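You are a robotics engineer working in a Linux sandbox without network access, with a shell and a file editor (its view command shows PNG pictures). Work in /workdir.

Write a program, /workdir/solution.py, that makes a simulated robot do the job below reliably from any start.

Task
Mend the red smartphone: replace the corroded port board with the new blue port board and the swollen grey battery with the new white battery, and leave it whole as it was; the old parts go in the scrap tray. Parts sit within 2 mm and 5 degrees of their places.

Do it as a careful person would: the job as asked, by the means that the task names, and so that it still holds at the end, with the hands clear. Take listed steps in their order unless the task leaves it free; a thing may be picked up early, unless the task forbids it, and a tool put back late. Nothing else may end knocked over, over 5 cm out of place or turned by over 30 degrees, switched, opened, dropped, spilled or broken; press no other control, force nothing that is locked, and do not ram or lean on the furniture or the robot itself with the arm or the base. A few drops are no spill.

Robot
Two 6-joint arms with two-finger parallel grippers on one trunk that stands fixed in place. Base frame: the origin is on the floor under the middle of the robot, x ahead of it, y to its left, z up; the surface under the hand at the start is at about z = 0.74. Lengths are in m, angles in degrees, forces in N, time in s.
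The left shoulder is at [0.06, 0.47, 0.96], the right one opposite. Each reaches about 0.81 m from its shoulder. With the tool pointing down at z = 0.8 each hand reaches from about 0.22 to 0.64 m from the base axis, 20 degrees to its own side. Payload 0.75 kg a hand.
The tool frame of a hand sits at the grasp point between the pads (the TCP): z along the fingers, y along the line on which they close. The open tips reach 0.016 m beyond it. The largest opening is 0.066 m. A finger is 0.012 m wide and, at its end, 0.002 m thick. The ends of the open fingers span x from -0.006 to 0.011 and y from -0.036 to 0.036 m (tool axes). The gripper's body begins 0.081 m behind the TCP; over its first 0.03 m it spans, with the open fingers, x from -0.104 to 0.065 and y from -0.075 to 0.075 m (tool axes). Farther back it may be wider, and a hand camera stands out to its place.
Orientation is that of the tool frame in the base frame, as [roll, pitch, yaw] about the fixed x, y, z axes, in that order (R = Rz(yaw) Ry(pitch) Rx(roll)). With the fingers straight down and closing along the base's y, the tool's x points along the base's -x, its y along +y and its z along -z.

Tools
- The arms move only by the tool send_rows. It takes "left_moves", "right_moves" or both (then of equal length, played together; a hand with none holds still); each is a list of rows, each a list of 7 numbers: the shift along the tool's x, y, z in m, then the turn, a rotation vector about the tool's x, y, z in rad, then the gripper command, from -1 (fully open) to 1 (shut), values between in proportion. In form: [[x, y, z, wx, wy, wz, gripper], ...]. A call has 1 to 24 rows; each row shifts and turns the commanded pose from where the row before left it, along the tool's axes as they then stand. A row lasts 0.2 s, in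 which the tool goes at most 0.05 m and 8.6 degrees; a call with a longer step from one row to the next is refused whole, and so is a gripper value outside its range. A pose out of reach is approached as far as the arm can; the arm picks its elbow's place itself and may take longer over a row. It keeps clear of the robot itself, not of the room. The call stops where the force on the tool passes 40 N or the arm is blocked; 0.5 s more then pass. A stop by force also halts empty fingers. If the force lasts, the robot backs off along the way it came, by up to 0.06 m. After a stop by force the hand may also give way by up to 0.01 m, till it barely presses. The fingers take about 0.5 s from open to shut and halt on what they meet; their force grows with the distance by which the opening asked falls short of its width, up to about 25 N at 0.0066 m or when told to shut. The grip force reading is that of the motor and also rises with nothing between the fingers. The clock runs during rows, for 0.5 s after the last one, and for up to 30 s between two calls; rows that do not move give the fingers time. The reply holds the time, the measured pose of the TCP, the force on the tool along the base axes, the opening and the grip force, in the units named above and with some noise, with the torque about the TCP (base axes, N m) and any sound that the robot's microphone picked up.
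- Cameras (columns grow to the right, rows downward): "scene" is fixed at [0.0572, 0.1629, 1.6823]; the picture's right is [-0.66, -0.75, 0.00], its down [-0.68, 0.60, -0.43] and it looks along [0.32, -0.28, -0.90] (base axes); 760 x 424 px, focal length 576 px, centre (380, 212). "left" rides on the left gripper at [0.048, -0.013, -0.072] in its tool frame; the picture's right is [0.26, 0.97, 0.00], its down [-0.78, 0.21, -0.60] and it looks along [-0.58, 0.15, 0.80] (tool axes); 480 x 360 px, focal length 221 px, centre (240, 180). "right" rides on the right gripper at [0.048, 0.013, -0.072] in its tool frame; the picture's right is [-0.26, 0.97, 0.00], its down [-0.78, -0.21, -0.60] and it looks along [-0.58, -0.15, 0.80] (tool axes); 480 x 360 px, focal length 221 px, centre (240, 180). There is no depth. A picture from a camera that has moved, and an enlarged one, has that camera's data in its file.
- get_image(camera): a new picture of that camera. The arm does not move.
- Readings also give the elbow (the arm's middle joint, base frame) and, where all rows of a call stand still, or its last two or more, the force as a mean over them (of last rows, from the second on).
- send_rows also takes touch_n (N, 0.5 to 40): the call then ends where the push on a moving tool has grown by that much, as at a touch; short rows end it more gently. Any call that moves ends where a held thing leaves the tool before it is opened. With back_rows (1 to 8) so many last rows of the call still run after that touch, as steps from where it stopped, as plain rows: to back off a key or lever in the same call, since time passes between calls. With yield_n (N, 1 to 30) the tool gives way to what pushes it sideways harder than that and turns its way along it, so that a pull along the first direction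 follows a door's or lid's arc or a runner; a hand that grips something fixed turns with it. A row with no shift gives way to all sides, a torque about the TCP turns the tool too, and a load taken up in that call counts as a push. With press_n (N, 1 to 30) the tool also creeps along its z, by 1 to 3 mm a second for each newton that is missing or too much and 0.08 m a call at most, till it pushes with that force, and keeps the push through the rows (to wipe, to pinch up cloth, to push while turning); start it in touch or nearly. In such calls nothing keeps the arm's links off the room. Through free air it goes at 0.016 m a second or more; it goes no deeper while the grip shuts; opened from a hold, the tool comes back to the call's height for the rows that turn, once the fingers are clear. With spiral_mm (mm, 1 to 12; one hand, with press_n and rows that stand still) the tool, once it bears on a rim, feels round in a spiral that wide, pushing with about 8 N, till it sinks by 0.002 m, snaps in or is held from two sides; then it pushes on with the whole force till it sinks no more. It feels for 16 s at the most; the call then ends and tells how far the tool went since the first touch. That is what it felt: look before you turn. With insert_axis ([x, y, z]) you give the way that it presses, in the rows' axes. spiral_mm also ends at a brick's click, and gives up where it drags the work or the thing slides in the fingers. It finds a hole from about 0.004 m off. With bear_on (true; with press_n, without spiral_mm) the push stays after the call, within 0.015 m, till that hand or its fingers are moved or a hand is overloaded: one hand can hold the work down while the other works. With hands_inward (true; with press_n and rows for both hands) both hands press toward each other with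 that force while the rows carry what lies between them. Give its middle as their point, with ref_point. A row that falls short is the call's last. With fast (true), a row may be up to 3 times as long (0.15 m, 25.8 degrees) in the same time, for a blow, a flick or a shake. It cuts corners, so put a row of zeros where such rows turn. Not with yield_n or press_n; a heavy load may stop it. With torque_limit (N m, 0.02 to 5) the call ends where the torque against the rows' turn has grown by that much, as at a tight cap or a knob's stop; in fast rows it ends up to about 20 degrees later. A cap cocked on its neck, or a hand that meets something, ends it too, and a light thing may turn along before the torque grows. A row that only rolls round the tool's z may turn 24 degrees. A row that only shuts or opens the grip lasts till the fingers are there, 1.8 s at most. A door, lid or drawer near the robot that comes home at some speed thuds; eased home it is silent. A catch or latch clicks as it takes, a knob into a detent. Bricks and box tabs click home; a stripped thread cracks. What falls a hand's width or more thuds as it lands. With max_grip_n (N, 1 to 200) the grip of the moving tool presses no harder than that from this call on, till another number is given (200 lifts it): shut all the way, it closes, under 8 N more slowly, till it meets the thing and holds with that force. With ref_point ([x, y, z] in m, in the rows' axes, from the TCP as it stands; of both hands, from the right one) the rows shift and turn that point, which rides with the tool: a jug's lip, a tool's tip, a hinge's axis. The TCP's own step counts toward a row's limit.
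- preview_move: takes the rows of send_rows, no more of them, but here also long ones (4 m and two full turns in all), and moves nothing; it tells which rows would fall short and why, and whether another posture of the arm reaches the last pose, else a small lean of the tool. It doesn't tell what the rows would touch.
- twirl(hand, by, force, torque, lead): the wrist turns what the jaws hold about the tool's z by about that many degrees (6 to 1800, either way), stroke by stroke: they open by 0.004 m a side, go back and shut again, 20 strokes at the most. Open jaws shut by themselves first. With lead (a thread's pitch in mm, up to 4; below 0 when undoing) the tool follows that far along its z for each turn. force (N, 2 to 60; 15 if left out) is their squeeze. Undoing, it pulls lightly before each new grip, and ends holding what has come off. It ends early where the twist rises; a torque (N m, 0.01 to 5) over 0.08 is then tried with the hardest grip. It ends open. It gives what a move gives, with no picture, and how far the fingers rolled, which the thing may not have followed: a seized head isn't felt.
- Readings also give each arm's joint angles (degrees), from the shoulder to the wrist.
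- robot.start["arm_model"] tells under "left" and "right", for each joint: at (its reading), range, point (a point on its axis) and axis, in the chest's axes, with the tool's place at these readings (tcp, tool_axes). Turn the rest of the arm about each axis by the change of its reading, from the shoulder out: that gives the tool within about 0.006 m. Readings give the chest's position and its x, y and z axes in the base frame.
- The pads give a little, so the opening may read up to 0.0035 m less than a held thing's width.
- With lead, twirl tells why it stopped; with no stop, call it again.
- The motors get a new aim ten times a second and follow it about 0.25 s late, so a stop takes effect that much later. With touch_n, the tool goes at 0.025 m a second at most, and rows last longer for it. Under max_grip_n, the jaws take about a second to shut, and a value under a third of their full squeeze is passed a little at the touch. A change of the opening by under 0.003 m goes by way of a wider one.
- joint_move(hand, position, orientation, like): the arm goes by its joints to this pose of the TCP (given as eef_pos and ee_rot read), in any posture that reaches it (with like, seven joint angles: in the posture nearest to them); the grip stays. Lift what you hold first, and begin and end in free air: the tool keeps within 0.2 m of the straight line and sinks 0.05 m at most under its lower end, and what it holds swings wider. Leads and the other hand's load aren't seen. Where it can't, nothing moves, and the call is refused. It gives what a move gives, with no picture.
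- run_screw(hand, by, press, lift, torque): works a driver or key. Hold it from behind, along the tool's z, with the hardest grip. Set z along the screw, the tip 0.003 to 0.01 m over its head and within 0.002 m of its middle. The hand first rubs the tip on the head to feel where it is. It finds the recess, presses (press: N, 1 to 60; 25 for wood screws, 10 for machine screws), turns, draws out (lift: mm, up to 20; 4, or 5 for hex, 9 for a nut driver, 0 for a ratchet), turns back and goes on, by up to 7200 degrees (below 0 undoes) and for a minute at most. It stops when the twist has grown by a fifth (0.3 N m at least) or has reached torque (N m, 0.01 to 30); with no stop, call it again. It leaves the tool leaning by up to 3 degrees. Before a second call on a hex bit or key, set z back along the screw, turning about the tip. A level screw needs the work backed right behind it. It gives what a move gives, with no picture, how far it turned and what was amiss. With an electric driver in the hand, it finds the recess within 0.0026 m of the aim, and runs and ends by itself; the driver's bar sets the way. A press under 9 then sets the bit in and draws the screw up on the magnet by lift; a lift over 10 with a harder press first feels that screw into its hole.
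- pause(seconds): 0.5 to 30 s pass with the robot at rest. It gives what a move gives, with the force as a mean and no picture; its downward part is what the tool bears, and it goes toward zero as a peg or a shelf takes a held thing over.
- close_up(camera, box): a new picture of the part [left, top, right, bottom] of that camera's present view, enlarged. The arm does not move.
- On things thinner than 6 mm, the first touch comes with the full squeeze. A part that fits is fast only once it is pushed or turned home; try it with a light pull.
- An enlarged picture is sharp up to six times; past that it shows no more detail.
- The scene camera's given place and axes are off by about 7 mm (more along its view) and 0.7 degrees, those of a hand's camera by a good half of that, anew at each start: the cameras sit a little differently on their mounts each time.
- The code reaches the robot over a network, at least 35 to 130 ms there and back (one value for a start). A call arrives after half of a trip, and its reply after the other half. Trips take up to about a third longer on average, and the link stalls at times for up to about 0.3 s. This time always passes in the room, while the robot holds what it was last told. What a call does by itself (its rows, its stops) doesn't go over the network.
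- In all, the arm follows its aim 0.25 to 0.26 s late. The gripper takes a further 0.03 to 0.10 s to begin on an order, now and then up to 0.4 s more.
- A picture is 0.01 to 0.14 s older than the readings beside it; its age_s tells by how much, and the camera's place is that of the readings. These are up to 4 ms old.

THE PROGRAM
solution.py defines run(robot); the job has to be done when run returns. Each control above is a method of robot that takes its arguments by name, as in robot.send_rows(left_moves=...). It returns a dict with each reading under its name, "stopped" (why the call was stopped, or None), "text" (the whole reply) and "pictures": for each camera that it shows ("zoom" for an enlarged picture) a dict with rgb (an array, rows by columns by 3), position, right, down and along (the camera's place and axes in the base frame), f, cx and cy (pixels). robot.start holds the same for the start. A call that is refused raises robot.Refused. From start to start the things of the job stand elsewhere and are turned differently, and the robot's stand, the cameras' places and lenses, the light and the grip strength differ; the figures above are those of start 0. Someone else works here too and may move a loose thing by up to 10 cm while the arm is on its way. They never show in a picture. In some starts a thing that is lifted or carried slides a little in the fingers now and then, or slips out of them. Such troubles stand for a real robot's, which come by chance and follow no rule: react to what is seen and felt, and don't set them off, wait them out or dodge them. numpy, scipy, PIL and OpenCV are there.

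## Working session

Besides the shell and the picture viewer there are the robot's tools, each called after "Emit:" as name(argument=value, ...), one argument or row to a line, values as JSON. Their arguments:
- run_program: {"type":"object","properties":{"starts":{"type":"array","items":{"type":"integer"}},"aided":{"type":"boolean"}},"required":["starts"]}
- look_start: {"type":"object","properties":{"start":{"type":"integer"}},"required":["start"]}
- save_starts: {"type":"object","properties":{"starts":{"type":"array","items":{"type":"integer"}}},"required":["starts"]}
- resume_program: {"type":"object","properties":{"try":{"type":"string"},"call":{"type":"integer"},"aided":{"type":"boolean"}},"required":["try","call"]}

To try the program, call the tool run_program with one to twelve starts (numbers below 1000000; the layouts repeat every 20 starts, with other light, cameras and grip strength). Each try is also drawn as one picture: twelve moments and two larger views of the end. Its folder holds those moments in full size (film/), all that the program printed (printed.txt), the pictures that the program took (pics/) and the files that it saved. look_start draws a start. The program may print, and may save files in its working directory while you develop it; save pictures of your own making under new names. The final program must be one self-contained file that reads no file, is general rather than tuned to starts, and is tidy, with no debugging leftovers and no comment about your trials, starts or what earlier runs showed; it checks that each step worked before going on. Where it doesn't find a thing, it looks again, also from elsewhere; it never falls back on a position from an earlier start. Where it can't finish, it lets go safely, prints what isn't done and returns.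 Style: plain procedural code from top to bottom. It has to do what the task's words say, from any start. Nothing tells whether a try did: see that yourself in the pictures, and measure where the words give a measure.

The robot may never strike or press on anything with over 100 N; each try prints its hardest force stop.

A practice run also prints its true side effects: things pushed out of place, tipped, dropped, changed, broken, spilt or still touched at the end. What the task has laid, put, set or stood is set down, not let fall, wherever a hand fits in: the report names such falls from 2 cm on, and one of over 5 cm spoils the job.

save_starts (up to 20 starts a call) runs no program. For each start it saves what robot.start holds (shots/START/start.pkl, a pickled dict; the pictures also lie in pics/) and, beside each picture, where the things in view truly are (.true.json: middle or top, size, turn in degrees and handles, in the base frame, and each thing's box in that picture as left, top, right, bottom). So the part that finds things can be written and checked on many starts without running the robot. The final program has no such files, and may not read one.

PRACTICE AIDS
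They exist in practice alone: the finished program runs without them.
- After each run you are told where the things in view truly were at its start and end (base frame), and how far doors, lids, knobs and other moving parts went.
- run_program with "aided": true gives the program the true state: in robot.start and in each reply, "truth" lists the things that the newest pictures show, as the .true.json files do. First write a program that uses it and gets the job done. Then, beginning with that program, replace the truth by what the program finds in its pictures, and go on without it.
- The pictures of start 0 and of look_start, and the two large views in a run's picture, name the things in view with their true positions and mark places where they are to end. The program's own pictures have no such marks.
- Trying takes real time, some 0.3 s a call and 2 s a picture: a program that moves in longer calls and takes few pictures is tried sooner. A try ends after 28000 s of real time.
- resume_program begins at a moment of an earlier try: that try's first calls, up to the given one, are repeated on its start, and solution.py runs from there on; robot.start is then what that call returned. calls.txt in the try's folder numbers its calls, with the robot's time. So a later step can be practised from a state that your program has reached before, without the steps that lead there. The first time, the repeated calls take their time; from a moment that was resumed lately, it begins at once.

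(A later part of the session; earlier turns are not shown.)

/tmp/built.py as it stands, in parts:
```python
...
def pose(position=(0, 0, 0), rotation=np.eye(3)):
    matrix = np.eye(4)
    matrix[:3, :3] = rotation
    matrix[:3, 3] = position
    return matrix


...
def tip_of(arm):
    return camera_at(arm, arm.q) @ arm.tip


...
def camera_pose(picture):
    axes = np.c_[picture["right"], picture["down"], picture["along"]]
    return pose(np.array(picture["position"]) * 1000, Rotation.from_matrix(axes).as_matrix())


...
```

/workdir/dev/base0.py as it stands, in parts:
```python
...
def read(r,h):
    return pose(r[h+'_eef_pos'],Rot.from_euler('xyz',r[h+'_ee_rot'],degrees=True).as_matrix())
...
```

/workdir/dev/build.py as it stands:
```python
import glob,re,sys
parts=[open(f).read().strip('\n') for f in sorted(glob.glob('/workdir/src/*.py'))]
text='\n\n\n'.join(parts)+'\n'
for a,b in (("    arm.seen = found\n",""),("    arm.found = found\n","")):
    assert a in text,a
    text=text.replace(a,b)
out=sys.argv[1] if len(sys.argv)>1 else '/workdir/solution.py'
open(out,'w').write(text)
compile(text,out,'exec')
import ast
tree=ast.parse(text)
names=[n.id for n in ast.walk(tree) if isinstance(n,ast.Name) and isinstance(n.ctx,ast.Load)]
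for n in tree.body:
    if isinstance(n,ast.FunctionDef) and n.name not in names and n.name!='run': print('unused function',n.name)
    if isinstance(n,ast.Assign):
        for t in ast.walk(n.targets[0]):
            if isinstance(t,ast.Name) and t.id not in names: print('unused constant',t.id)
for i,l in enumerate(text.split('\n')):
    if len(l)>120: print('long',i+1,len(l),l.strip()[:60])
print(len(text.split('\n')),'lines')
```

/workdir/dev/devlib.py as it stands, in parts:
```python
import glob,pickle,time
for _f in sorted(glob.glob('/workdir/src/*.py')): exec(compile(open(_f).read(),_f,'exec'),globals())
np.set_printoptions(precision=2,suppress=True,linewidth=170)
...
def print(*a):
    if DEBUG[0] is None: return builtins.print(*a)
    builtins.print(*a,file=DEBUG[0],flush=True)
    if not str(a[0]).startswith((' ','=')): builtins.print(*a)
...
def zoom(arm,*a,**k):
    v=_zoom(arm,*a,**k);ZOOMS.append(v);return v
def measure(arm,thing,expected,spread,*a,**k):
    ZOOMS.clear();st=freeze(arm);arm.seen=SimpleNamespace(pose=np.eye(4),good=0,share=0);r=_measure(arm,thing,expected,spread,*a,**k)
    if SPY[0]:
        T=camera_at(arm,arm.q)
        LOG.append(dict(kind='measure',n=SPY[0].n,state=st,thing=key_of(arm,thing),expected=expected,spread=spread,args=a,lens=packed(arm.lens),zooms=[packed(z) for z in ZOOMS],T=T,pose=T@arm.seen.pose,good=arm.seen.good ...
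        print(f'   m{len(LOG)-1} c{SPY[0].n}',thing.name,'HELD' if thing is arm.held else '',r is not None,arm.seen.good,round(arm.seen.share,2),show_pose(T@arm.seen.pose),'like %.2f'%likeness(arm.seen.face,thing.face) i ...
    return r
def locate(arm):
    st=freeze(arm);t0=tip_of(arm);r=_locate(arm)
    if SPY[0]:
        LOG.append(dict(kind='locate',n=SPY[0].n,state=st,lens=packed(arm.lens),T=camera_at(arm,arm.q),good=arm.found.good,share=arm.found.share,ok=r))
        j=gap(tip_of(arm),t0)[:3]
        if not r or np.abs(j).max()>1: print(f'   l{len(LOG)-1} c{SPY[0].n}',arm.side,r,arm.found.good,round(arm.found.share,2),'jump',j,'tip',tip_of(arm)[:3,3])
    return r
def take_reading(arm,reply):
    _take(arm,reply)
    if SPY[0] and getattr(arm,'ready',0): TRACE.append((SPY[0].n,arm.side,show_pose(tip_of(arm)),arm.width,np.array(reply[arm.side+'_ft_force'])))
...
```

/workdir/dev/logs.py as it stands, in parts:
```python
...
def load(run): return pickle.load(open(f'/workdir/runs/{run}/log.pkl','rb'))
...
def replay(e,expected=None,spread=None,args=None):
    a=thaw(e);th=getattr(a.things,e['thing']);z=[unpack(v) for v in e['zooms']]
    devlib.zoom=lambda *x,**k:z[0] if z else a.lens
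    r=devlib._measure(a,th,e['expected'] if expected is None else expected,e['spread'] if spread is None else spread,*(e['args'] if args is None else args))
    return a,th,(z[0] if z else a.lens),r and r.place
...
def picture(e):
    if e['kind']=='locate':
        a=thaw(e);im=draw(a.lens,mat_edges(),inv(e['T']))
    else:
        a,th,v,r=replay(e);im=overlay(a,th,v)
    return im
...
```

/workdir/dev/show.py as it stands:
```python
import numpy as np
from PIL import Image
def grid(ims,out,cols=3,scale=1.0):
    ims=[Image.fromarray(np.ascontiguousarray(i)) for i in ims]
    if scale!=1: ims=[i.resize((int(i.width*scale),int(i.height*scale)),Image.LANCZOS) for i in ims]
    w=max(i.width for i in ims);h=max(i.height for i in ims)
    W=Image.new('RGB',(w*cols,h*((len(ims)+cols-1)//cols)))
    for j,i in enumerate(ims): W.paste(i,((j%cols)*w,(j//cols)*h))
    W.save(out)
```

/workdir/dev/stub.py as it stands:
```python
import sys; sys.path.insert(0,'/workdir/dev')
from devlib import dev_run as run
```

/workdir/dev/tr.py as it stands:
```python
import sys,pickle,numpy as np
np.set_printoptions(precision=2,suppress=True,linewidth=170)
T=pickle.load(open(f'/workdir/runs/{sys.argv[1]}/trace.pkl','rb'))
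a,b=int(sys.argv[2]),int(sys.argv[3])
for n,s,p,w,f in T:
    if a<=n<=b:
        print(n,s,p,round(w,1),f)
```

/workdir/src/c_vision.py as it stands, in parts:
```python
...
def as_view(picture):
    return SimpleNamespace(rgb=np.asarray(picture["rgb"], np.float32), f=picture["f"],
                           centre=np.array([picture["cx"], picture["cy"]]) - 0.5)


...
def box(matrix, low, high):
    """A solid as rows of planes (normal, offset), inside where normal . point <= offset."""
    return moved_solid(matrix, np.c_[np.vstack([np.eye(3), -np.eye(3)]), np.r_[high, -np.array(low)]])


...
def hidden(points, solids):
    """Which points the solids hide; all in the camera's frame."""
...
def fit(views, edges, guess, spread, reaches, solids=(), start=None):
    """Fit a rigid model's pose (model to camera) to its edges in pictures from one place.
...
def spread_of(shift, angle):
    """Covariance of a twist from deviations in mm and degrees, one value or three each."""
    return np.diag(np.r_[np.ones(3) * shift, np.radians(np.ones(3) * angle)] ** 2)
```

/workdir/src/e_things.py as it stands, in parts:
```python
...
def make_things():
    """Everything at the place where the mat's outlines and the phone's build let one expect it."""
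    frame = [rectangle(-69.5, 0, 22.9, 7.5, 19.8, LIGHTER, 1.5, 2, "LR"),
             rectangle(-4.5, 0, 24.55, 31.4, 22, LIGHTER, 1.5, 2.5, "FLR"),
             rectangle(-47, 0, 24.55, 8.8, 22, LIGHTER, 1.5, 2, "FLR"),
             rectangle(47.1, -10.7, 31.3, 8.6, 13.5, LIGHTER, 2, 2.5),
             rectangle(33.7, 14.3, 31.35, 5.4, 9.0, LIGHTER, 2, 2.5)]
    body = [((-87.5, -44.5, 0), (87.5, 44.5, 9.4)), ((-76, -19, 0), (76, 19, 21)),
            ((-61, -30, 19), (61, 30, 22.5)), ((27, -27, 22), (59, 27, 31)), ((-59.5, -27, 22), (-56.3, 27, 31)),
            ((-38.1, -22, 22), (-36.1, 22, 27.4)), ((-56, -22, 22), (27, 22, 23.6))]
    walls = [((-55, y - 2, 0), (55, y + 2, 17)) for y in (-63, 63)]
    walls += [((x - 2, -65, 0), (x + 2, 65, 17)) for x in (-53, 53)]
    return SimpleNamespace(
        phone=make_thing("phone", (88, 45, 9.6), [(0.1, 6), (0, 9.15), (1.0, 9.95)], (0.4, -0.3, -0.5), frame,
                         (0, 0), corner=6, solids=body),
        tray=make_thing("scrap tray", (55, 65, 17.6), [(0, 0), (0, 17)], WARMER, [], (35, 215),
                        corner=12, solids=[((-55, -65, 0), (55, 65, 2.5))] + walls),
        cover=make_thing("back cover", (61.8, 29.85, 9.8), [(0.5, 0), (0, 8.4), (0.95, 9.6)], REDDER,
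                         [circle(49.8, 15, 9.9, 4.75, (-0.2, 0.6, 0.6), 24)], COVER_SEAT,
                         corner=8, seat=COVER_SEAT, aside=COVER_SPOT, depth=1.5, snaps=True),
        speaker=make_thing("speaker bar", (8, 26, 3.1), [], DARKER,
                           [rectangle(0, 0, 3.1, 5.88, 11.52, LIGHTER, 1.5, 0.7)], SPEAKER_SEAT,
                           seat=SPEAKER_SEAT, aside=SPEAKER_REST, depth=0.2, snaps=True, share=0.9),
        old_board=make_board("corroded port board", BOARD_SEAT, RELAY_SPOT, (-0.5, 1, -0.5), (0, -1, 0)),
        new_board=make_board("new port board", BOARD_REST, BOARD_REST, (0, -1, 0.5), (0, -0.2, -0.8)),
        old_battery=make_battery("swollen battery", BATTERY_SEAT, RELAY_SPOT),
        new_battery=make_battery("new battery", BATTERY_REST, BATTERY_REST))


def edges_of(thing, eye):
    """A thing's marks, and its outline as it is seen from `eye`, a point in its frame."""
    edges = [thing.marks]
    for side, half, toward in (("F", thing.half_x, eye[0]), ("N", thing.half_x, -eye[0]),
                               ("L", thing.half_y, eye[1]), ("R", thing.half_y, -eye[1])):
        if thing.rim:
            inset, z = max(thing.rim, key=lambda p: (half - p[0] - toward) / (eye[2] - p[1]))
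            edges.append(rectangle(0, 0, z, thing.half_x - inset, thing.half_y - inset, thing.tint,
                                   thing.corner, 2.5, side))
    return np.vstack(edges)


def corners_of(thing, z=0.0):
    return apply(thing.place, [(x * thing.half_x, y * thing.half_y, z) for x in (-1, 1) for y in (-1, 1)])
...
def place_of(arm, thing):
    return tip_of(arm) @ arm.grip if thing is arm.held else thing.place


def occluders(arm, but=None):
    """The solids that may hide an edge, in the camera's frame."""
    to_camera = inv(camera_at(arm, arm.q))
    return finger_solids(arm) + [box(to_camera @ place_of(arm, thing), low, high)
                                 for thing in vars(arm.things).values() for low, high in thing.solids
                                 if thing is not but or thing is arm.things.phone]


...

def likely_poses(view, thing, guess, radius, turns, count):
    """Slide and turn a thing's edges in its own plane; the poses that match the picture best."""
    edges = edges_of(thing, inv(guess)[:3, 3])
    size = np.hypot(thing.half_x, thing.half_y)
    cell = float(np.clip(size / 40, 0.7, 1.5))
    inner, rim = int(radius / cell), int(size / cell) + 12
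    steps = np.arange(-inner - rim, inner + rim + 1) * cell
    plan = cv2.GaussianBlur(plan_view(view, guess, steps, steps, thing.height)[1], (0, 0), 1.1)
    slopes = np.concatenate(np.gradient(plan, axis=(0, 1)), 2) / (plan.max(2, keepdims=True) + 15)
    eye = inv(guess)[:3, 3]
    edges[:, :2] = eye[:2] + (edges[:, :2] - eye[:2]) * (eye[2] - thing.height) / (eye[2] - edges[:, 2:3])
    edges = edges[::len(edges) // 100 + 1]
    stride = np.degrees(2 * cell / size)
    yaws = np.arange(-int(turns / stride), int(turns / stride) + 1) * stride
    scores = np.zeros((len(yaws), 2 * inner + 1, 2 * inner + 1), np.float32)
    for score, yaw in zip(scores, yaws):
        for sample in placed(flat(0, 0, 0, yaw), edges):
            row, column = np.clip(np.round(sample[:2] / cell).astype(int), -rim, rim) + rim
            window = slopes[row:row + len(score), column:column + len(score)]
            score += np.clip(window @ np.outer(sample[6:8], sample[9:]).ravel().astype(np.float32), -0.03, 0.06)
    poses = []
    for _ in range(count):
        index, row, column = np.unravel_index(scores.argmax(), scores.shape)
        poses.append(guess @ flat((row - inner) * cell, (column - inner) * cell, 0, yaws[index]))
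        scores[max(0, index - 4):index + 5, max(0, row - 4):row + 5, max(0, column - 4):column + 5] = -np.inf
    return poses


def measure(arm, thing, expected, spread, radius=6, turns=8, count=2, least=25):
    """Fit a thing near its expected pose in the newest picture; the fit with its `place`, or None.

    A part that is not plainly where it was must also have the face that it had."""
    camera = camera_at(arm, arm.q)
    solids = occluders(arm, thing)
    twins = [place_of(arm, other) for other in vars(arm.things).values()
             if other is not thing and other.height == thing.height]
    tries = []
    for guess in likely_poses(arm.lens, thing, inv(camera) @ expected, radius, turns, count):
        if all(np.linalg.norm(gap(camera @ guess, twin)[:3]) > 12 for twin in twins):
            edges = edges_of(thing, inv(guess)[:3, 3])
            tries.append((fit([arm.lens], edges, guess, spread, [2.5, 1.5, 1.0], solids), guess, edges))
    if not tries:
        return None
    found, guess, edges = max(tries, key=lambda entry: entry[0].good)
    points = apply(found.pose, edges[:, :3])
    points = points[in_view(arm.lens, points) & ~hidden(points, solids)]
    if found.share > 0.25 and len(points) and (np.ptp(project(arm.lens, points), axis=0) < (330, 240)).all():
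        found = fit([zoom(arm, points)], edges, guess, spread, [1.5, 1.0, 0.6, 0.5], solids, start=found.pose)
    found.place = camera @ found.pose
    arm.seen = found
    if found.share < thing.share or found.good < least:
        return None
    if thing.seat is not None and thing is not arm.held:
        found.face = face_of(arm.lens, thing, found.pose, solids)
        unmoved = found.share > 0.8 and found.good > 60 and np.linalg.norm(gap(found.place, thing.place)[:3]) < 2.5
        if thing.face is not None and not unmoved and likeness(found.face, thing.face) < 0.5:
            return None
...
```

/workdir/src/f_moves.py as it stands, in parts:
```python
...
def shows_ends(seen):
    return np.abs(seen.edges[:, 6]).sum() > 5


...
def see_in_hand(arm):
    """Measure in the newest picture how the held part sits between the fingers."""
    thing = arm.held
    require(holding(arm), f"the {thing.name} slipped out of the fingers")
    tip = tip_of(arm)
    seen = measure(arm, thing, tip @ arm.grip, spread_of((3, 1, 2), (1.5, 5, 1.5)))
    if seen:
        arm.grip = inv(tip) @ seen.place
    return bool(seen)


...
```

```bash
cd /workdir; python3 - <<'E'
import glob,json,numpy as np,os
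np.set_printoptions(precision=2,suppress=True,linewidth=170)
for d,a,b in (('023_start52',118,134),('023_start67',446,455)):
  for f in sorted(glob.glob(f'/workdir/runs/{d}/pics/*.json')):
    if a<=int(os.path.basename(f)[:3])<=b:
        j=json.load(open(f));print(os.path.basename(f),np.array(j['position'])*1000,np.array(j['along'])*1000,j.get('age_s'))
E
python3 dev/tr.py 023_start67 380 420 | head -30; cat > solution.py <<'E'
def run(robot):
    r=robot.get_image(camera='left');print([k for k in r if k!='text']);print(r['pictures']['left'].keys())
    r=robot.close_up(camera='left',box=[0,0,80,60]);print([k for k in r if k!='text']);print(r['pictures']['zoom'].keys());print(r['text'])
E
```

```text
118_left.json [299.4 -64.4 871.2] [ 765.6  133.  -629.5] 0.094
119_zoom.json [299.4 -64.5 871.2] [ 765.6  133.  -629.5] 0.085
120_zoom.json [299.4 -64.5 871.2] [ 765.6  133.  -629.4] 0.082
124_left.json [299.3 -63.5 857.8] [ 767.   129.4 -628.4] 0.109
125_zoom.json [299.2 -63.3 857. ] [ 766.7  130.3 -628.6] 0.086
126_zoom.json [299.2 -63.3 857. ] [ 766.7  130.4 -628.6] 0.09
127_zoom.json [299.2 -63.3 856.9] [ 766.7  130.4 -628.6] 0.1
132_left.json [295.6 -63.3 872.5] [ 765.9  129.1 -630. ] 0.084
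133_zoom.json [295.6 -63.3 872.6] [ 765.9  128.9 -629.9] 0.088
134_zoom.json [295.5 -63.3 872.6] [ 765.9  128.9 -629.9] 0.101
449_right.json [396.7  11.6 852.4] [ 755.1 -167.1 -633.9] 0.044
450_zoom.json [396.2  11.2 849.2] [ 754.7 -166.2 -634.6] 0.05
451_zoom.json [396.3  11.3 848.1] [ 754.4 -166.1 -635.1] 0.043
453_right.json [396.1  11.1 847.1] [ 753.3 -167.5 -635.9] 0.034
454_zoom.json [396.1  11.2 847.1] [ 753.3 -167.5 -636. ] 0.041
455_zoom.json [396.1  11.2 847.1] [ 753.2 -167.6 -636. ] 0.047
380 right [  0.59   1.96  41.87 179.62  16.22 179.91] 58.9 [0.8 2.5 1.2]
383 right [ -0.91   0.51  36.91 179.9   16.11 179.93] 58.9 [12.4 14.1 -2.3]
387 right [ -1.33   0.14  36.38 179.9   16.1  179.72] 58.9 [ 0.2  0.2 -0.2]
388 right [  -2.28   -0.73   35.28 -179.92   15.9   179.62] 58.9 [ -9.  -11.4   0.7]
389 right [ -0.51   1.61  38.77 179.6   16.22 179.5 ] 58.9 [0.  1.2 0.8]
390 right [ -0.48   0.77  38.4  179.8   16.31 179.61] 58.9 [-4.9 -7.2 -0.4]
391 right [ -0.7    0.63  34.68 179.7   16.31 179.74] 58.9 [ 8.2 10.2 -1.2]
392 right [ -2.29   0.06  36.25 179.78  15.91 179.52] 58.9 [-3.6 -4.8 -2.9]
393 right [ -2.09   0.64  33.44 179.59  16.01 179.63] 58.9 [ 8.  11.3 -1.8]
394 right [ -1.31  -0.44  34.98 179.9   16.2  179.84] 58.9 [ 7.6  9.2 -4.4]
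395 right [ -1.54   1.09  33.45 179.5   16.21 179.74] 58.9 [10.  12.7 -1.4]
396 right [ -1.54   1.09  33.55 179.5   16.21 179.74] 58.9 [ 2.1  2.5 -1.7]
397 right [ -1.02   1.33  37.26 179.6   16.21 179.62] 58.9 [-8.2 -9.  -0.4]
398 right [ -1.01  -0.15  36.29 179.9   16.2  179.73] 58.9 [-1.9 -3.2  0.3]
399 right [ -1.24  -0.03  36.07 179.8   16.1  179.72] 58.9 [ 2.   3.6 -0.3]
400 right [ -1.56  -0.69  34.47 179.99  15.99 179.73] 58.9 [-10.5 -14.3   1.7]
401 right [ -1.12   0.64  36.26 179.6   16.21 179.73] 58.9 [12.  16.1 -2.8]
402 right [ -2.47  -1.07  33.17 179.99  15.99 179.84] 58.9 [ -8.8 -12.4   0.2]
403 right [ -0.71   1.41  35.75 179.4   16.32 179.73] 58.9 [ 8.2 10.4 -2. ]
404 right [ -1.65   0.74  35.45 179.59  16.11 179.73] 58.9 [-0.7 -2.6 -1.1]
405 right [ -0.72   1.12  38.26 179.6   16.21 179.61] 58.9 [-3.3 -5.1  1.5]
406 right [ -0.59   0.94  37.57 179.6   16.31 179.62] 58.9 [-1.6 -1.6  0.7]
407 right [ -0.03   1.09  31.6  179.61  16.61 179.66] 58.9 [ 3.   5.2 10.2]
411 right [ -0.78   0.23  25.63 179.68  16.41 179.77] 58.9 [-2.8 -5.4  7. ]
416 right [ -0.84   0.54  25.67 179.78  16.21 179.76] 58.9 [-2.4 -3.5 -2.4]
417 right [ -1.16   0.44  25.66 179.78  16.11 179.75] 66.0 [-3.2 -4.7  0.9]
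418 right [  1.18   2.88  51.91 179.22  16.84 179.77] 66.0 [ 8.9 11.1 -3.3]
```

Emit:
resume_program(
  try="019_start56",
  call=248,
)

```text
start 56: the program ran to its end; ended at 228 s after 2 calls; force stops 0; side effects: mend new board is still touched; mend speaker is still touched; picture: runs/024_start56/film.png
truly, at the start (base frame, m): new blue port board middle [0.308, -0.175, 0.756], turned -90.0 degrees; new white battery middle [0.418, -0.175, 0.757], turned -90.0 degrees; red back cover middle [0.363, -0.05, 0.776], turned -90.0 degrees; scrap tray top [0.398, 0.165, 0.752], turned -90.0 degrees; scrap tray middle [0.398, 0.165, 0.757], turned -90.0 degrees; clamped phone middle [0.363, -0.05, 0.764], turned -90.0 degrees; blue work board middle [0.363, -0.05, 0.747], turned -90.0 degrees; repair leaflet middle [0.636, 0.032, 0.873], turned -97.0 degrees
truly, at the end (base frame, m): new blue port board middle [0.316, -0.049, 0.774], turned -90.0 degrees; new white battery middle [0.418, -0.175, 0.757], turned -90.0 degrees; black speaker bar middle [0.315, -0.049, 0.778], turned -90.0 degrees; red back cover middle [0.363, -0.284, 0.753], turned -90.0 degrees; corroded port board middle [0.367, 0.166, 0.753], turned -90.0 degrees; swollen grey battery middle [0.412, 0.165, 0.754], turned -91.0 degrees; scrap tray top [0.398, 0.166, 0.752], turned -90.0 degrees; clamped phone middle [0.363, -0.049, 0.764], turned -90.0 degrees; blue work board middle [0.363, -0.05, 0.747], turned -90.0 degrees; scrap tray middle [0.398, 0.166, 0.757], turned -90.0 degrees; repair leaflet middle [0.636, 0.032, 0.873], turned -97.0 degrees
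['stopped', 'taken', 'pictures']
dict_keys(['position', 'right', 'down', 'along', 'f', 'cx', 'cy', 'age_s', 'rgb'])
['stopped', '6.00 times; it has an f, cx and cy of its own', 'pictures']
dict_keys(['position', 'right', 'down', 'along', 'f', 'cx', 'cy', 'age_s', 'rgb'])
6.00 times; it has an f, cx and cy of its own
```

```bash
cd /workdir; cp dev/stub.py solution.py; cd dev; cat > creep.py <<'E'
from logs import *
import json,glob,os
rows=[]
for run in sys.argv[1:]:
    L=load(run);F=sorted(glob.glob(f'/workdir/runs/{run}/pics/*.json'))[3:]
    calls=[l.split() for l in open(f'/workdir/runs/{run}/calls.txt')]
    pc=[int(c[0]) for c in calls if c[-1] in('get_image','close_up')]
    assert len(pc)==len(F),(len(pc),len(F))
    J={c:json.load(open(f)) for c,f in zip(pc,F)};Z={c:'zoom' in f for c,f in zip(pc,F)}
    for e in L:
        if e['kind']=='locate':
            s=e['state'];c=e['n'];P=camera_pose(J[c]);d=np.linalg.norm((P-s['read']@s['mount'])[:3,3]);z=0;k=c+1
            while Z.get(k): z=max(z,np.linalg.norm((camera_pose(J[k])-P)[:3,3]));k+=1
            rows.append((d,z))
            if d>0.8 or z>0.6: builtins.print(run,c,round(d,2),round(z,2))
R=np.array(rows);builtins.print(len(R),np.percentile(R[:,0],[50,80,90,95,99]),np.percentile(R[:,1],[50,80,90,95,99]))
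E
python3 creep.py 023_start{52,56,59,60,62,67} 019_start{51,52,55,69}
```

```text
023_start52 27 0.28 0.9
023_start52 108 0.97 0.93
023_start52 122 0.43 1.55
023_start52 171 0.35 1.62
023_start56 109 0.81 0
023_start56 147 1.28 1.72
023_start60 99 0.19 1.0
023_start60 315 0.85 0.32
023_start62 231 0.28 0.7
023_start67 49 0.8 0
023_start67 381 0.86 0.1
023_start67 384 0.84 0
023_start67 408 0.52 4.33
019_start51 192 0.34 1.91
019_start51 327 0.93 0
019_start52 99 0.31 0.67
019_start52 123 0.43 1.14
019_start55 27 0.8 0.1
019_start55 142 0.21 0.93
019_start55 145 0.34 0.95
019_start55 215 0.2 0.62
019_start69 9 0.81 0
019_start69 178 0.85 0
019_start69 187 0.86 0
019_start69 194 0.18 0.99
019_start69 253 0.86 0
019_start69 330 0.81 0
804 [0.38 0.53 0.61 0.71 0.83] [0.   0.1  0.14 0.28 0.95]
```

```bash
cd /workdir/dev; python3 - <<'E'
from logs import *
import json,glob,os
for run in ('023_start52','023_start67','019_start69'):
    L=load(run);F=sorted(glob.glob(f'/workdir/runs/{run}/pics/*.json'))[3:]
    calls=[l.split() for l in open(f'/workdir/runs/{run}/calls.txt')]
    pc=[int(c[0]) for c in calls if c[-1] in('get_image','close_up')]
    J={c:json.load(open(f)) for c,f in zip(pc,F)}
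    for side in('left','right'):
        D=np.array([gap(camera_pose(J[e['n']]),e['state']['read']@e['state']['mount'])*[1,1,1,57,57,57] for e in L if e['kind']=='locate' and e['state']['side']==side])
        builtins.print(run,side,len(D),'median',np.median(D,0),'mad',1.48*np.median(np.abs(D-np.median(D,0)),0))
E
```

```text
023_start52 left 30 median [-0.27  0.04  0.09  0.03  0.04 -0.  ] mad [0.15 0.18 0.2  0.04 0.03 0.03]
023_start52 right 52 median [-0.03  0.1   0.23 -0.02  0.02  0.  ] mad [0.16 0.17 0.18 0.03 0.03 0.04]
023_start67 left 35 median [-0.13 -0.02  0.2  -0.01  0.01 -0.04] mad [0.23 0.14 0.15 0.05 0.04 0.03]
023_start67 right 44 median [-0.46 -0.18  0.16 -0.05 -0.03  0.03] mad [0.17 0.18 0.14 0.03 0.04 0.04]
019_start69 left 21 median [ 0.1  -0.05 -0.15  0.1  -0.01 -0.04] mad [0.21 0.09 0.16 0.02 0.03 0.02]
019_start69 right 66 median [-0.03  0.52 -0.07 -0.04  0.04  0.03] mad [0.16 0.16 0.17 0.03 0.03 0.04]
```

```bash
cd /workdir; python3 dev/tr.py 023_start60 143 157; sed -n '60,67p' runs/023_start60/debug.txt | cut -c1-130; grep -n -A7 "scrap tray " runs/019_start58/debug.txt | cut -c1-130; n=$(grep "scrap tray " runs/019_start58/debug.txt | head -1 | awk '{print substr($2,2)}'); python3 dev/tr.py 019_start58 $n $((n+12)); n=$(grep "scrap tray " runs/019_start58/debug.txt | sed -n 2p | awk '{print substr($2,2)}'); python3 dev/tr.py 019_start58 $n $((n+12))
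```

```text
143 left [  20.32  216.24   42.96 -179.62    0.08 -179.7 ] 51.0 [ 6.9 -5.6 -4. ]
146 left [   2.2   214.78   42.55 -179.6     0.17 -179.91] 51.0 [ 6.8 -4.9 -4.1]
148 left [   0.97  215.31    9.35 -179.91   -0.22  179.89] 51.0 [-1.4  0.   3.2]
151 left [   2.12  215.43    7.54 -179.59    0.47  179.89] 51.0 [ 1.8 -1.3 -0.9]
152 left [   2.31  215.43    3.84 -179.77    0.97 -179.92] 51.0 [-1.1  1.4  9.5]
153 left [   2.21  215.44    3.94 -179.77    0.97  179.98] 51.0 [-0.7  0.1  1.6]
154 left [   1.99  215.64    4.04 -179.77    0.87 -179.92] 61.0 [-0.4 -0.1  0.5]
155 left [   1.5   216.44   19.36 -179.87    0.87 -179.92] 61.0 [ 0.6  1.5 -5.6]
   m61 c145 scrap tray  True 109 1.0 [ 34.45 215.21  -0.4    0.06   0.23  -0.01] 
   l62 c147 left False 23 1.0 jump [0. 0. 0.] tip [  2.2  214.78  42.55]
   l63 c149 left False 19 1.0 jump [0. 0. 0.] tip [  0.97 215.31   9.35]
   m64 c150 corroded port board HELD True 96 0.74 [  2.37 215.47  10.09   0.29   1.26  -0.12] 
  bear c153 -1.5
   l65 c156 left False 22 1.0 jump [0. 0. 0.] tip [  1.5  216.44  19.36]
   m66 c157 corroded port board  True 99 0.65 [  2.51 220.1    3.26   0.3    1.97  -0.71] like 0.93
=> c157 True [-0.94  4.89 -0.34  0.31  1.95 -0.7 ]
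31:   m33 c88 scrap tray  True 110 1.0 [ 34.18 215.23   0.35  -0.13   0.34   0.16] 
32-   l34 c90 left False 21 1.0 jump [0. 0. 0.] tip [ 47.21 215.9   41.76]
33-   l35 c92 left False 16 1.0 jump [0. 0. 0.] tip [ 48.67 214.33  11.02]
34-   m36 c93 swollen battery HELD True 83 0.86 [ 49.01 214.54  11.32  -0.1   -0.03   0.23] 
35-   l37 c98 left False 20 1.0 jump [0. 0. 0.] tip [ 48.81 214.68  22.56]
36-   m38 c99 swollen battery  True 99 0.87 [ 48.94 217.85   3.68  -0.24  -0.16  -0.41] like 0.91
37-=> c99 True [ 0.76  2.58  0.08 -0.24 -0.15 -0.57]
38-== c99 speaker bar aside
--
59:   m61 c150 scrap tray  True 111 1.0 [ 32.93 218.95   0.26  -0.01   0.26   0.14] 
60-   l62 c152 left False 23 1.0 jump [0. 0. 0.] tip [  2.07 218.85  43.67]
61-   l63 c154 left False 18 1.0 jump [0. 0. 0.] tip [  2.03 219.22   9.84]
62-   m64 c155 corroded port board HELD True 95 0.73 [  2.29 219.39  10.73   0.13   0.96  -0.  ] 
63-   l65 c162 left False 22 1.0 jump [0. 0. 0.] tip [  3.2  217.95  21.28]
64-   m66 c163 corroded port board  True 100 0.66 [  3.13 220.62   4.07   0.34   2.05   0.17] like 0.93
65-=> c163 True [1.2  1.75 0.47 0.33 2.04 0.02]
66-== c163 new port board in the phone
89 left [  47.21  215.9    41.76  179.67   -0.41 -179.95] 49.2 [-7.8  3.4  1.6]
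91 left [  48.67  214.33   11.02 -180.     -0.24 -179.79] 49.2 [ 1.2 -0.7  2.6]
94 left [  48.58  215.31    7.26  179.71   -0.23 -179.89] 49.2 [-3.7  2.2  2. ]
95 left [  49.19  214.93    4.05  179.92   -0.04 -179.89] 49.2 [ 0.6 -0.8  5.5]
96 left [  48.49  214.02    4.14 -179.98   -0.05 -179.9 ] 58.7 [-0.1  0.6  5.5]
97 left [  48.81  214.68   22.56  179.89   -0.33 -179.87] 58.7 [ 0.  -1.6 -4.9]
100 left [  48.38  214.76   42.46  179.76   -0.51 -179.85] 58.7 [-0.2  0.8 -5.8]
151 left [  2.07 218.85  43.67 179.92  -0.09 179.7 ] 50.8 [ 7.  -4.4 -3.3]
153 left [  2.03 219.22   9.84 179.88   0.19 179.85] 50.8 [ 1.9 -1.1  3.1]
156 left [   2.41  218.69    8.57 -179.69    0.67  179.94] 50.8 [ 3.3 -1.9 -0.7]
157 left [   2.68  218.78    4.38 -179.97    1.2  -179.87] 50.8 [ 2.7 -0.5  9.2]
158 left [  2.79 218.63   4.16 179.94   1.51 179.83] 50.8 [ 3.1 -0.9 11.1]
159 left [  2.79 218.53   4.36 179.94   1.51 179.93] 50.8 [-2.3  1.6 10.2]
160 left [   3.25  217.63    4.34 -179.75    1.49  179.93] 60.9 [-3.2  0.2 10.7]
161 left [   3.2   217.95   21.28 -179.87    1.61  179.95] 60.9 [ 1.6 -0.8 -5.6]
```

```bash
cd /workdir; python3 - <<'E'
def sub(f,a,b):
    p='/workdir/src/'+f;t=open(p).read();assert t.count(a)==1,(f,a,t.count(a));open(p,'w').write(t.replace(a,b))
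sub('c_vision.py','''f=picture["f"],
                           centre=np.array([picture["cx"], picture["cy"]]) - 0.5)''','''f=picture["f"],
                           centre=np.array([picture["cx"], picture["cy"]]) - 0.5, pose=camera_pose(picture))''')
sub('e_things.py','''    """A thing's marks, and its outline as it is seen from `eye`, a point in its frame."""''',
'''    """A thing's marks and outline as they are seen from `eye`, a point in its frame."""''')
sub('e_things.py','''    return np.vstack(edges)


def corners_of''','''    edges = np.vstack(edges)
    own = [box(pose(-eye), low, high) for low, high in thing.solids] if thing.seat is None else []
    return edges[~hidden(edges[:, :3] - eye, own)]


def corners_of''')
sub('e_things.py','''                                 for thing in vars(arm.things).values() for low, high in thing.solids
                                 if thing is not but or thing is arm.things.phone]''','''                                 for thing in vars(arm.things).values() if thing is not but
                                 for low, high in thing.solids]''')
sub('e_things.py','''    walls = [((-55, y - 2, 0), (55, y + 2, 17)) for y in (-63, 63)]
    walls += [((x - 2, -65, 0), (x + 2, 65, 17)) for x in (-53, 53)]
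''','''    tray = [((-54.6, -64.6, 0), (54.6, 64.6, 2.5))]
    tray += [((-54.6, y - 2, 0), (54.6, y + 2, 16.6)) for y in (-62.6, 62.6)]
    tray += [((x - 2, -64.6, 0), (x + 2, 64.6, 16.6)) for x in (-52.6, 52.6)]
''')
sub('e_things.py','solids=[((-55, -65, 0), (55, 65, 2.5))] + walls),','solids=tray),')
sub('e_things.py','''        found = fit([zoom(arm, points)], edges, guess, spread, [1.5, 1.0, 0.6, 0.5], solids, start=found.pose)
''','''        close = zoom(arm, points)
        if arm.ready and np.linalg.norm(gap(close.pose, arm.lens.pose)[:3]) > 0.45:
            take_reading(arm, arm.robot.pause(seconds=0.5))
            locate(arm)
            return measure(arm, thing, expected, spread, max(radius, 4), turns, count, least)
        found = fit([close], edges, guess, spread, [1.5, 1.0, 0.6, 0.5], solids, start=found.pose)
''')
sub('e_things.py','''    A part that is not plainly where it was must also have the face that it had."""''','''    A part that is not plainly where it was must also have the face that it had.
    If the arm creeps while it looks, it looks again."""''')
sub('f_moves.py','''    tip = tip_of(arm)
    seen = measure(arm, thing, tip @ arm.grip, spread_of((3, 1, 2), (1.5, 5, 1.5)))
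    if seen:
        arm.grip = inv(tip) @ seen.place
''','''    seen = measure(arm, thing, place_of(arm, thing), spread_of((3, 1, 2), (1.5, 5, 1.5)))
    if seen:
        arm.grip = inv(tip_of(arm)) @ seen.place
''')
sub('e_things.py','max(radius, 4), turns','radius, turns')
E
sed -i 's/def unpack(v): return SimpleNamespace(rgb=cv2.imdecode(v.jpg,1).astype(.f4.),f=v.f,centre=v.centre)/def unpack(v): return SimpleNamespace(rgb=cv2.imdecode(v.jpg,1).astype("f4"),f=v.f,centre=v.centre,pose=np.eye(4))/' dev/devlib.py
cd dev; cat > re1.py <<'E'
from logs import *
import collections
S=collections.defaultdict(list)
for run in sys.argv[1:]:
    for i,e in enumerate(load(run)):
        if e['kind']=='measure' and e['thing'] in('phone','tray'):
            a,th,v,r=replay(e);s=a.seen
            d=gap(e['T']@s.pose,e['pose'])[:3]
            S[e['thing']].append((e['share'],s.share,e['good'],s.good))
            if np.abs(d).max()>0.4 or s.share<e['share']-0.08: builtins.print(run,i,e['thing'],e['good'],round(e['share'],2),'->',s.good,round(s.share,2),(e['T']@s.pose)[:3,3],e['pose'][:3,3])
for k,v in S.items(): builtins.print(k,len(v),np.percentile(v,[5,50],axis=0))
E
python3 re1.py 023_start{52,67,60} 019_start69
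```

```text
023_start52 7 phone 124 0.99 -> 128 1.0 [ 0.57  0.13 -0.18] [-0.04  0.13 -0.16]
023_start52 43 phone 184 0.74 -> 241 0.94 [-0.18 -0.72  2.01] [-3.63 -0.7   1.88]
023_start52 44 phone 185 0.74 -> 234 0.91 [-0.17 -0.75  2.02] [-3.7  -0.73  1.91]
023_start52 47 phone 92 0.77 -> 266 0.98 [-0.53  0.29  0.18] [-3.75  0.33 -0.04]
023_start52 48 phone 112 0.83 -> 218 1.0 [ 0.31  0.36 -0.29] [9.01 0.2  0.04]
023_start52 51 phone 160 0.8 -> 175 0.64 [ 9.27  0.34 -0.19] [ 9.28  0.34 -0.18]
023_start67 7 phone 118 1.0 -> 124 0.99 [ 0.51  0.13 -0.26] [-0.06  0.14 -0.28]
023_start67 162 phone 55 1.0 -> 100 1.0 [ 0.36  0.32 -0.24] [-0.12  0.47  0.04]
023_start60 7 phone 115 0.98 -> 119 1.0 [ 0.79  0.22 -0.13] [-0.04  0.22 -0.13]
019_start69 7 phone 94 0.89 -> 117 0.93 [ 0.82  0.19 -0.27] [-0.05  0.18 -0.25]
019_start69 170 phone 65 1.0 -> 74 0.99 [ 0.63  0.13 -0.3 ] [ 0.11  0.13 -0.31]
phone 126 [[  0.81   0.91  30.25  30.25]
 [  0.99   0.99 151.5  176.5 ]]
tray 8 [[ 0.69  0.69 64.9  64.9 ]
 [ 1.    1.   97.5  97.5 ]]
```

```bash
cd /workdir; sed -i 's/np.abs(seen.edges\[:, 6\]).sum() > 5/np.abs(seen.edges[:, 6]).sum() > 12/' src/f_moves.py; cd dev; cat > re2.py <<'E'
from logs import *
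for run in sys.argv[1:]:
    out=[]
    for i,e in enumerate(load(run)):
        if e['kind']=='measure' and e['thing'] in('phone',):
            a,th,v,r=replay(e);s=a.seen
            out.append(f"{(e['state']['held']+['-'])[0][:7]}:{np.abs(s.edges[:,6]).sum():.0f}/{(e['T']@s.pose)[0,3]:.1f}")
    builtins.print(run,' '.join(out))
E
python3 re2.py 023_start{67,60} 019_start69
```

```text
Traceback (most recent call last):
  File "/workdir/dev/re2.py", line 7, in <module>
    out.append(f"{(e['state']['held']+['-'])[0][:7]}:{np.abs(s.edges[:,6]).sum():.0f}/{(e['T']@s.pose)[0,3]:.1f}")
                                                             ^^^^^^^
AttributeError: 'types.SimpleNamespace' object has no attribute 'edges'
```

```bash
cd /workdir/dev; sed -i 's/            out.append/            if s.good: out.append/' re2.py; python3 re2.py 023_start{67,60} 019_start69
```

```text
023_start67 -:1/0.5 -:1/0.3 -:1/0.6 -:1/0.2 -:34/0.4 -:33/0.2 -:78/-0.1 -:70/0.0 -:71/-0.1 -:93/0.0 new_boa:76/-0.1 new_boa:78/-0.1 new_boa:79/-0.1 new_boa:80/-0.1 -:80/-0.2 speaker:71/-0.1 speaker:69/-0.1 speaker:71/-0.1 speaker:70/-0.0 -:70/-0.1 -:57/-0.0 new_bat:12/0.3 new_bat:12/0.2 new_bat:32/-0.3 new_bat:32/-0.1 -:32/0.0 cover:0/0.0 cover:0/0.0 cover:0/0.0 cover:10/11.8 -:1/0.4 -:1/0.2
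023_start60 -:2/0.8 -:2/0.4 -:65/0.2 -:63/0.0 -:81/-0.2 -:81/-0.0 -:80/-0.0 -:80/0.0 new_boa:81/0.0 new_boa:81/0.1 new_boa:79/0.1 new_boa:79/0.1 -:81/0.1 speaker:81/-0.0 speaker:81/-0.0 speaker:80/0.0 speaker:80/-0.0 -:81/-0.0 -:67/0.1 new_bat:48/0.3 new_bat:57/0.3 new_bat:53/0.3 new_bat:52/0.3 -:63/0.3 cover:0/0.3 cover:1/-0.0 cover:1/0.3 cover:1/0.3 -:2/0.3 -:2/0.4
019_start69 -:2/0.8 -:1/0.4 -:55/0.2 -:26/0.1 -:80/0.1 -:80/0.1 -:67/0.1 -:80/-0.0 new_boa:80/0.1 new_boa:81/0.1 new_boa:78/0.1 new_boa:80/0.1 -:78/0.2 speaker:80/0.1 speaker:81/0.1 speaker:80/0.1 speaker:80/0.1 -:81/0.1 new_bat:55/0.3 new_bat:56/0.3 new_bat:42/-0.1 new_bat:63/0.2 -:62/0.1 cover:0/0.1 cover:1/-0.1 cover:1/0.6 cover:1/0.5 -:15/0.2
```

```bash
cd /workdir; sed -i 's/np.abs(seen.edges\[:, 6\]).sum() > 12/np.abs(seen.edges[:, 6]).sum() > 20/' src/f_moves.py; python3 dev/build.py /tmp/built.py; cat solution.py
```

```text
1446 lines
import sys; sys.path.insert(0,'/workdir/dev')
from devlib import dev_run as run
```

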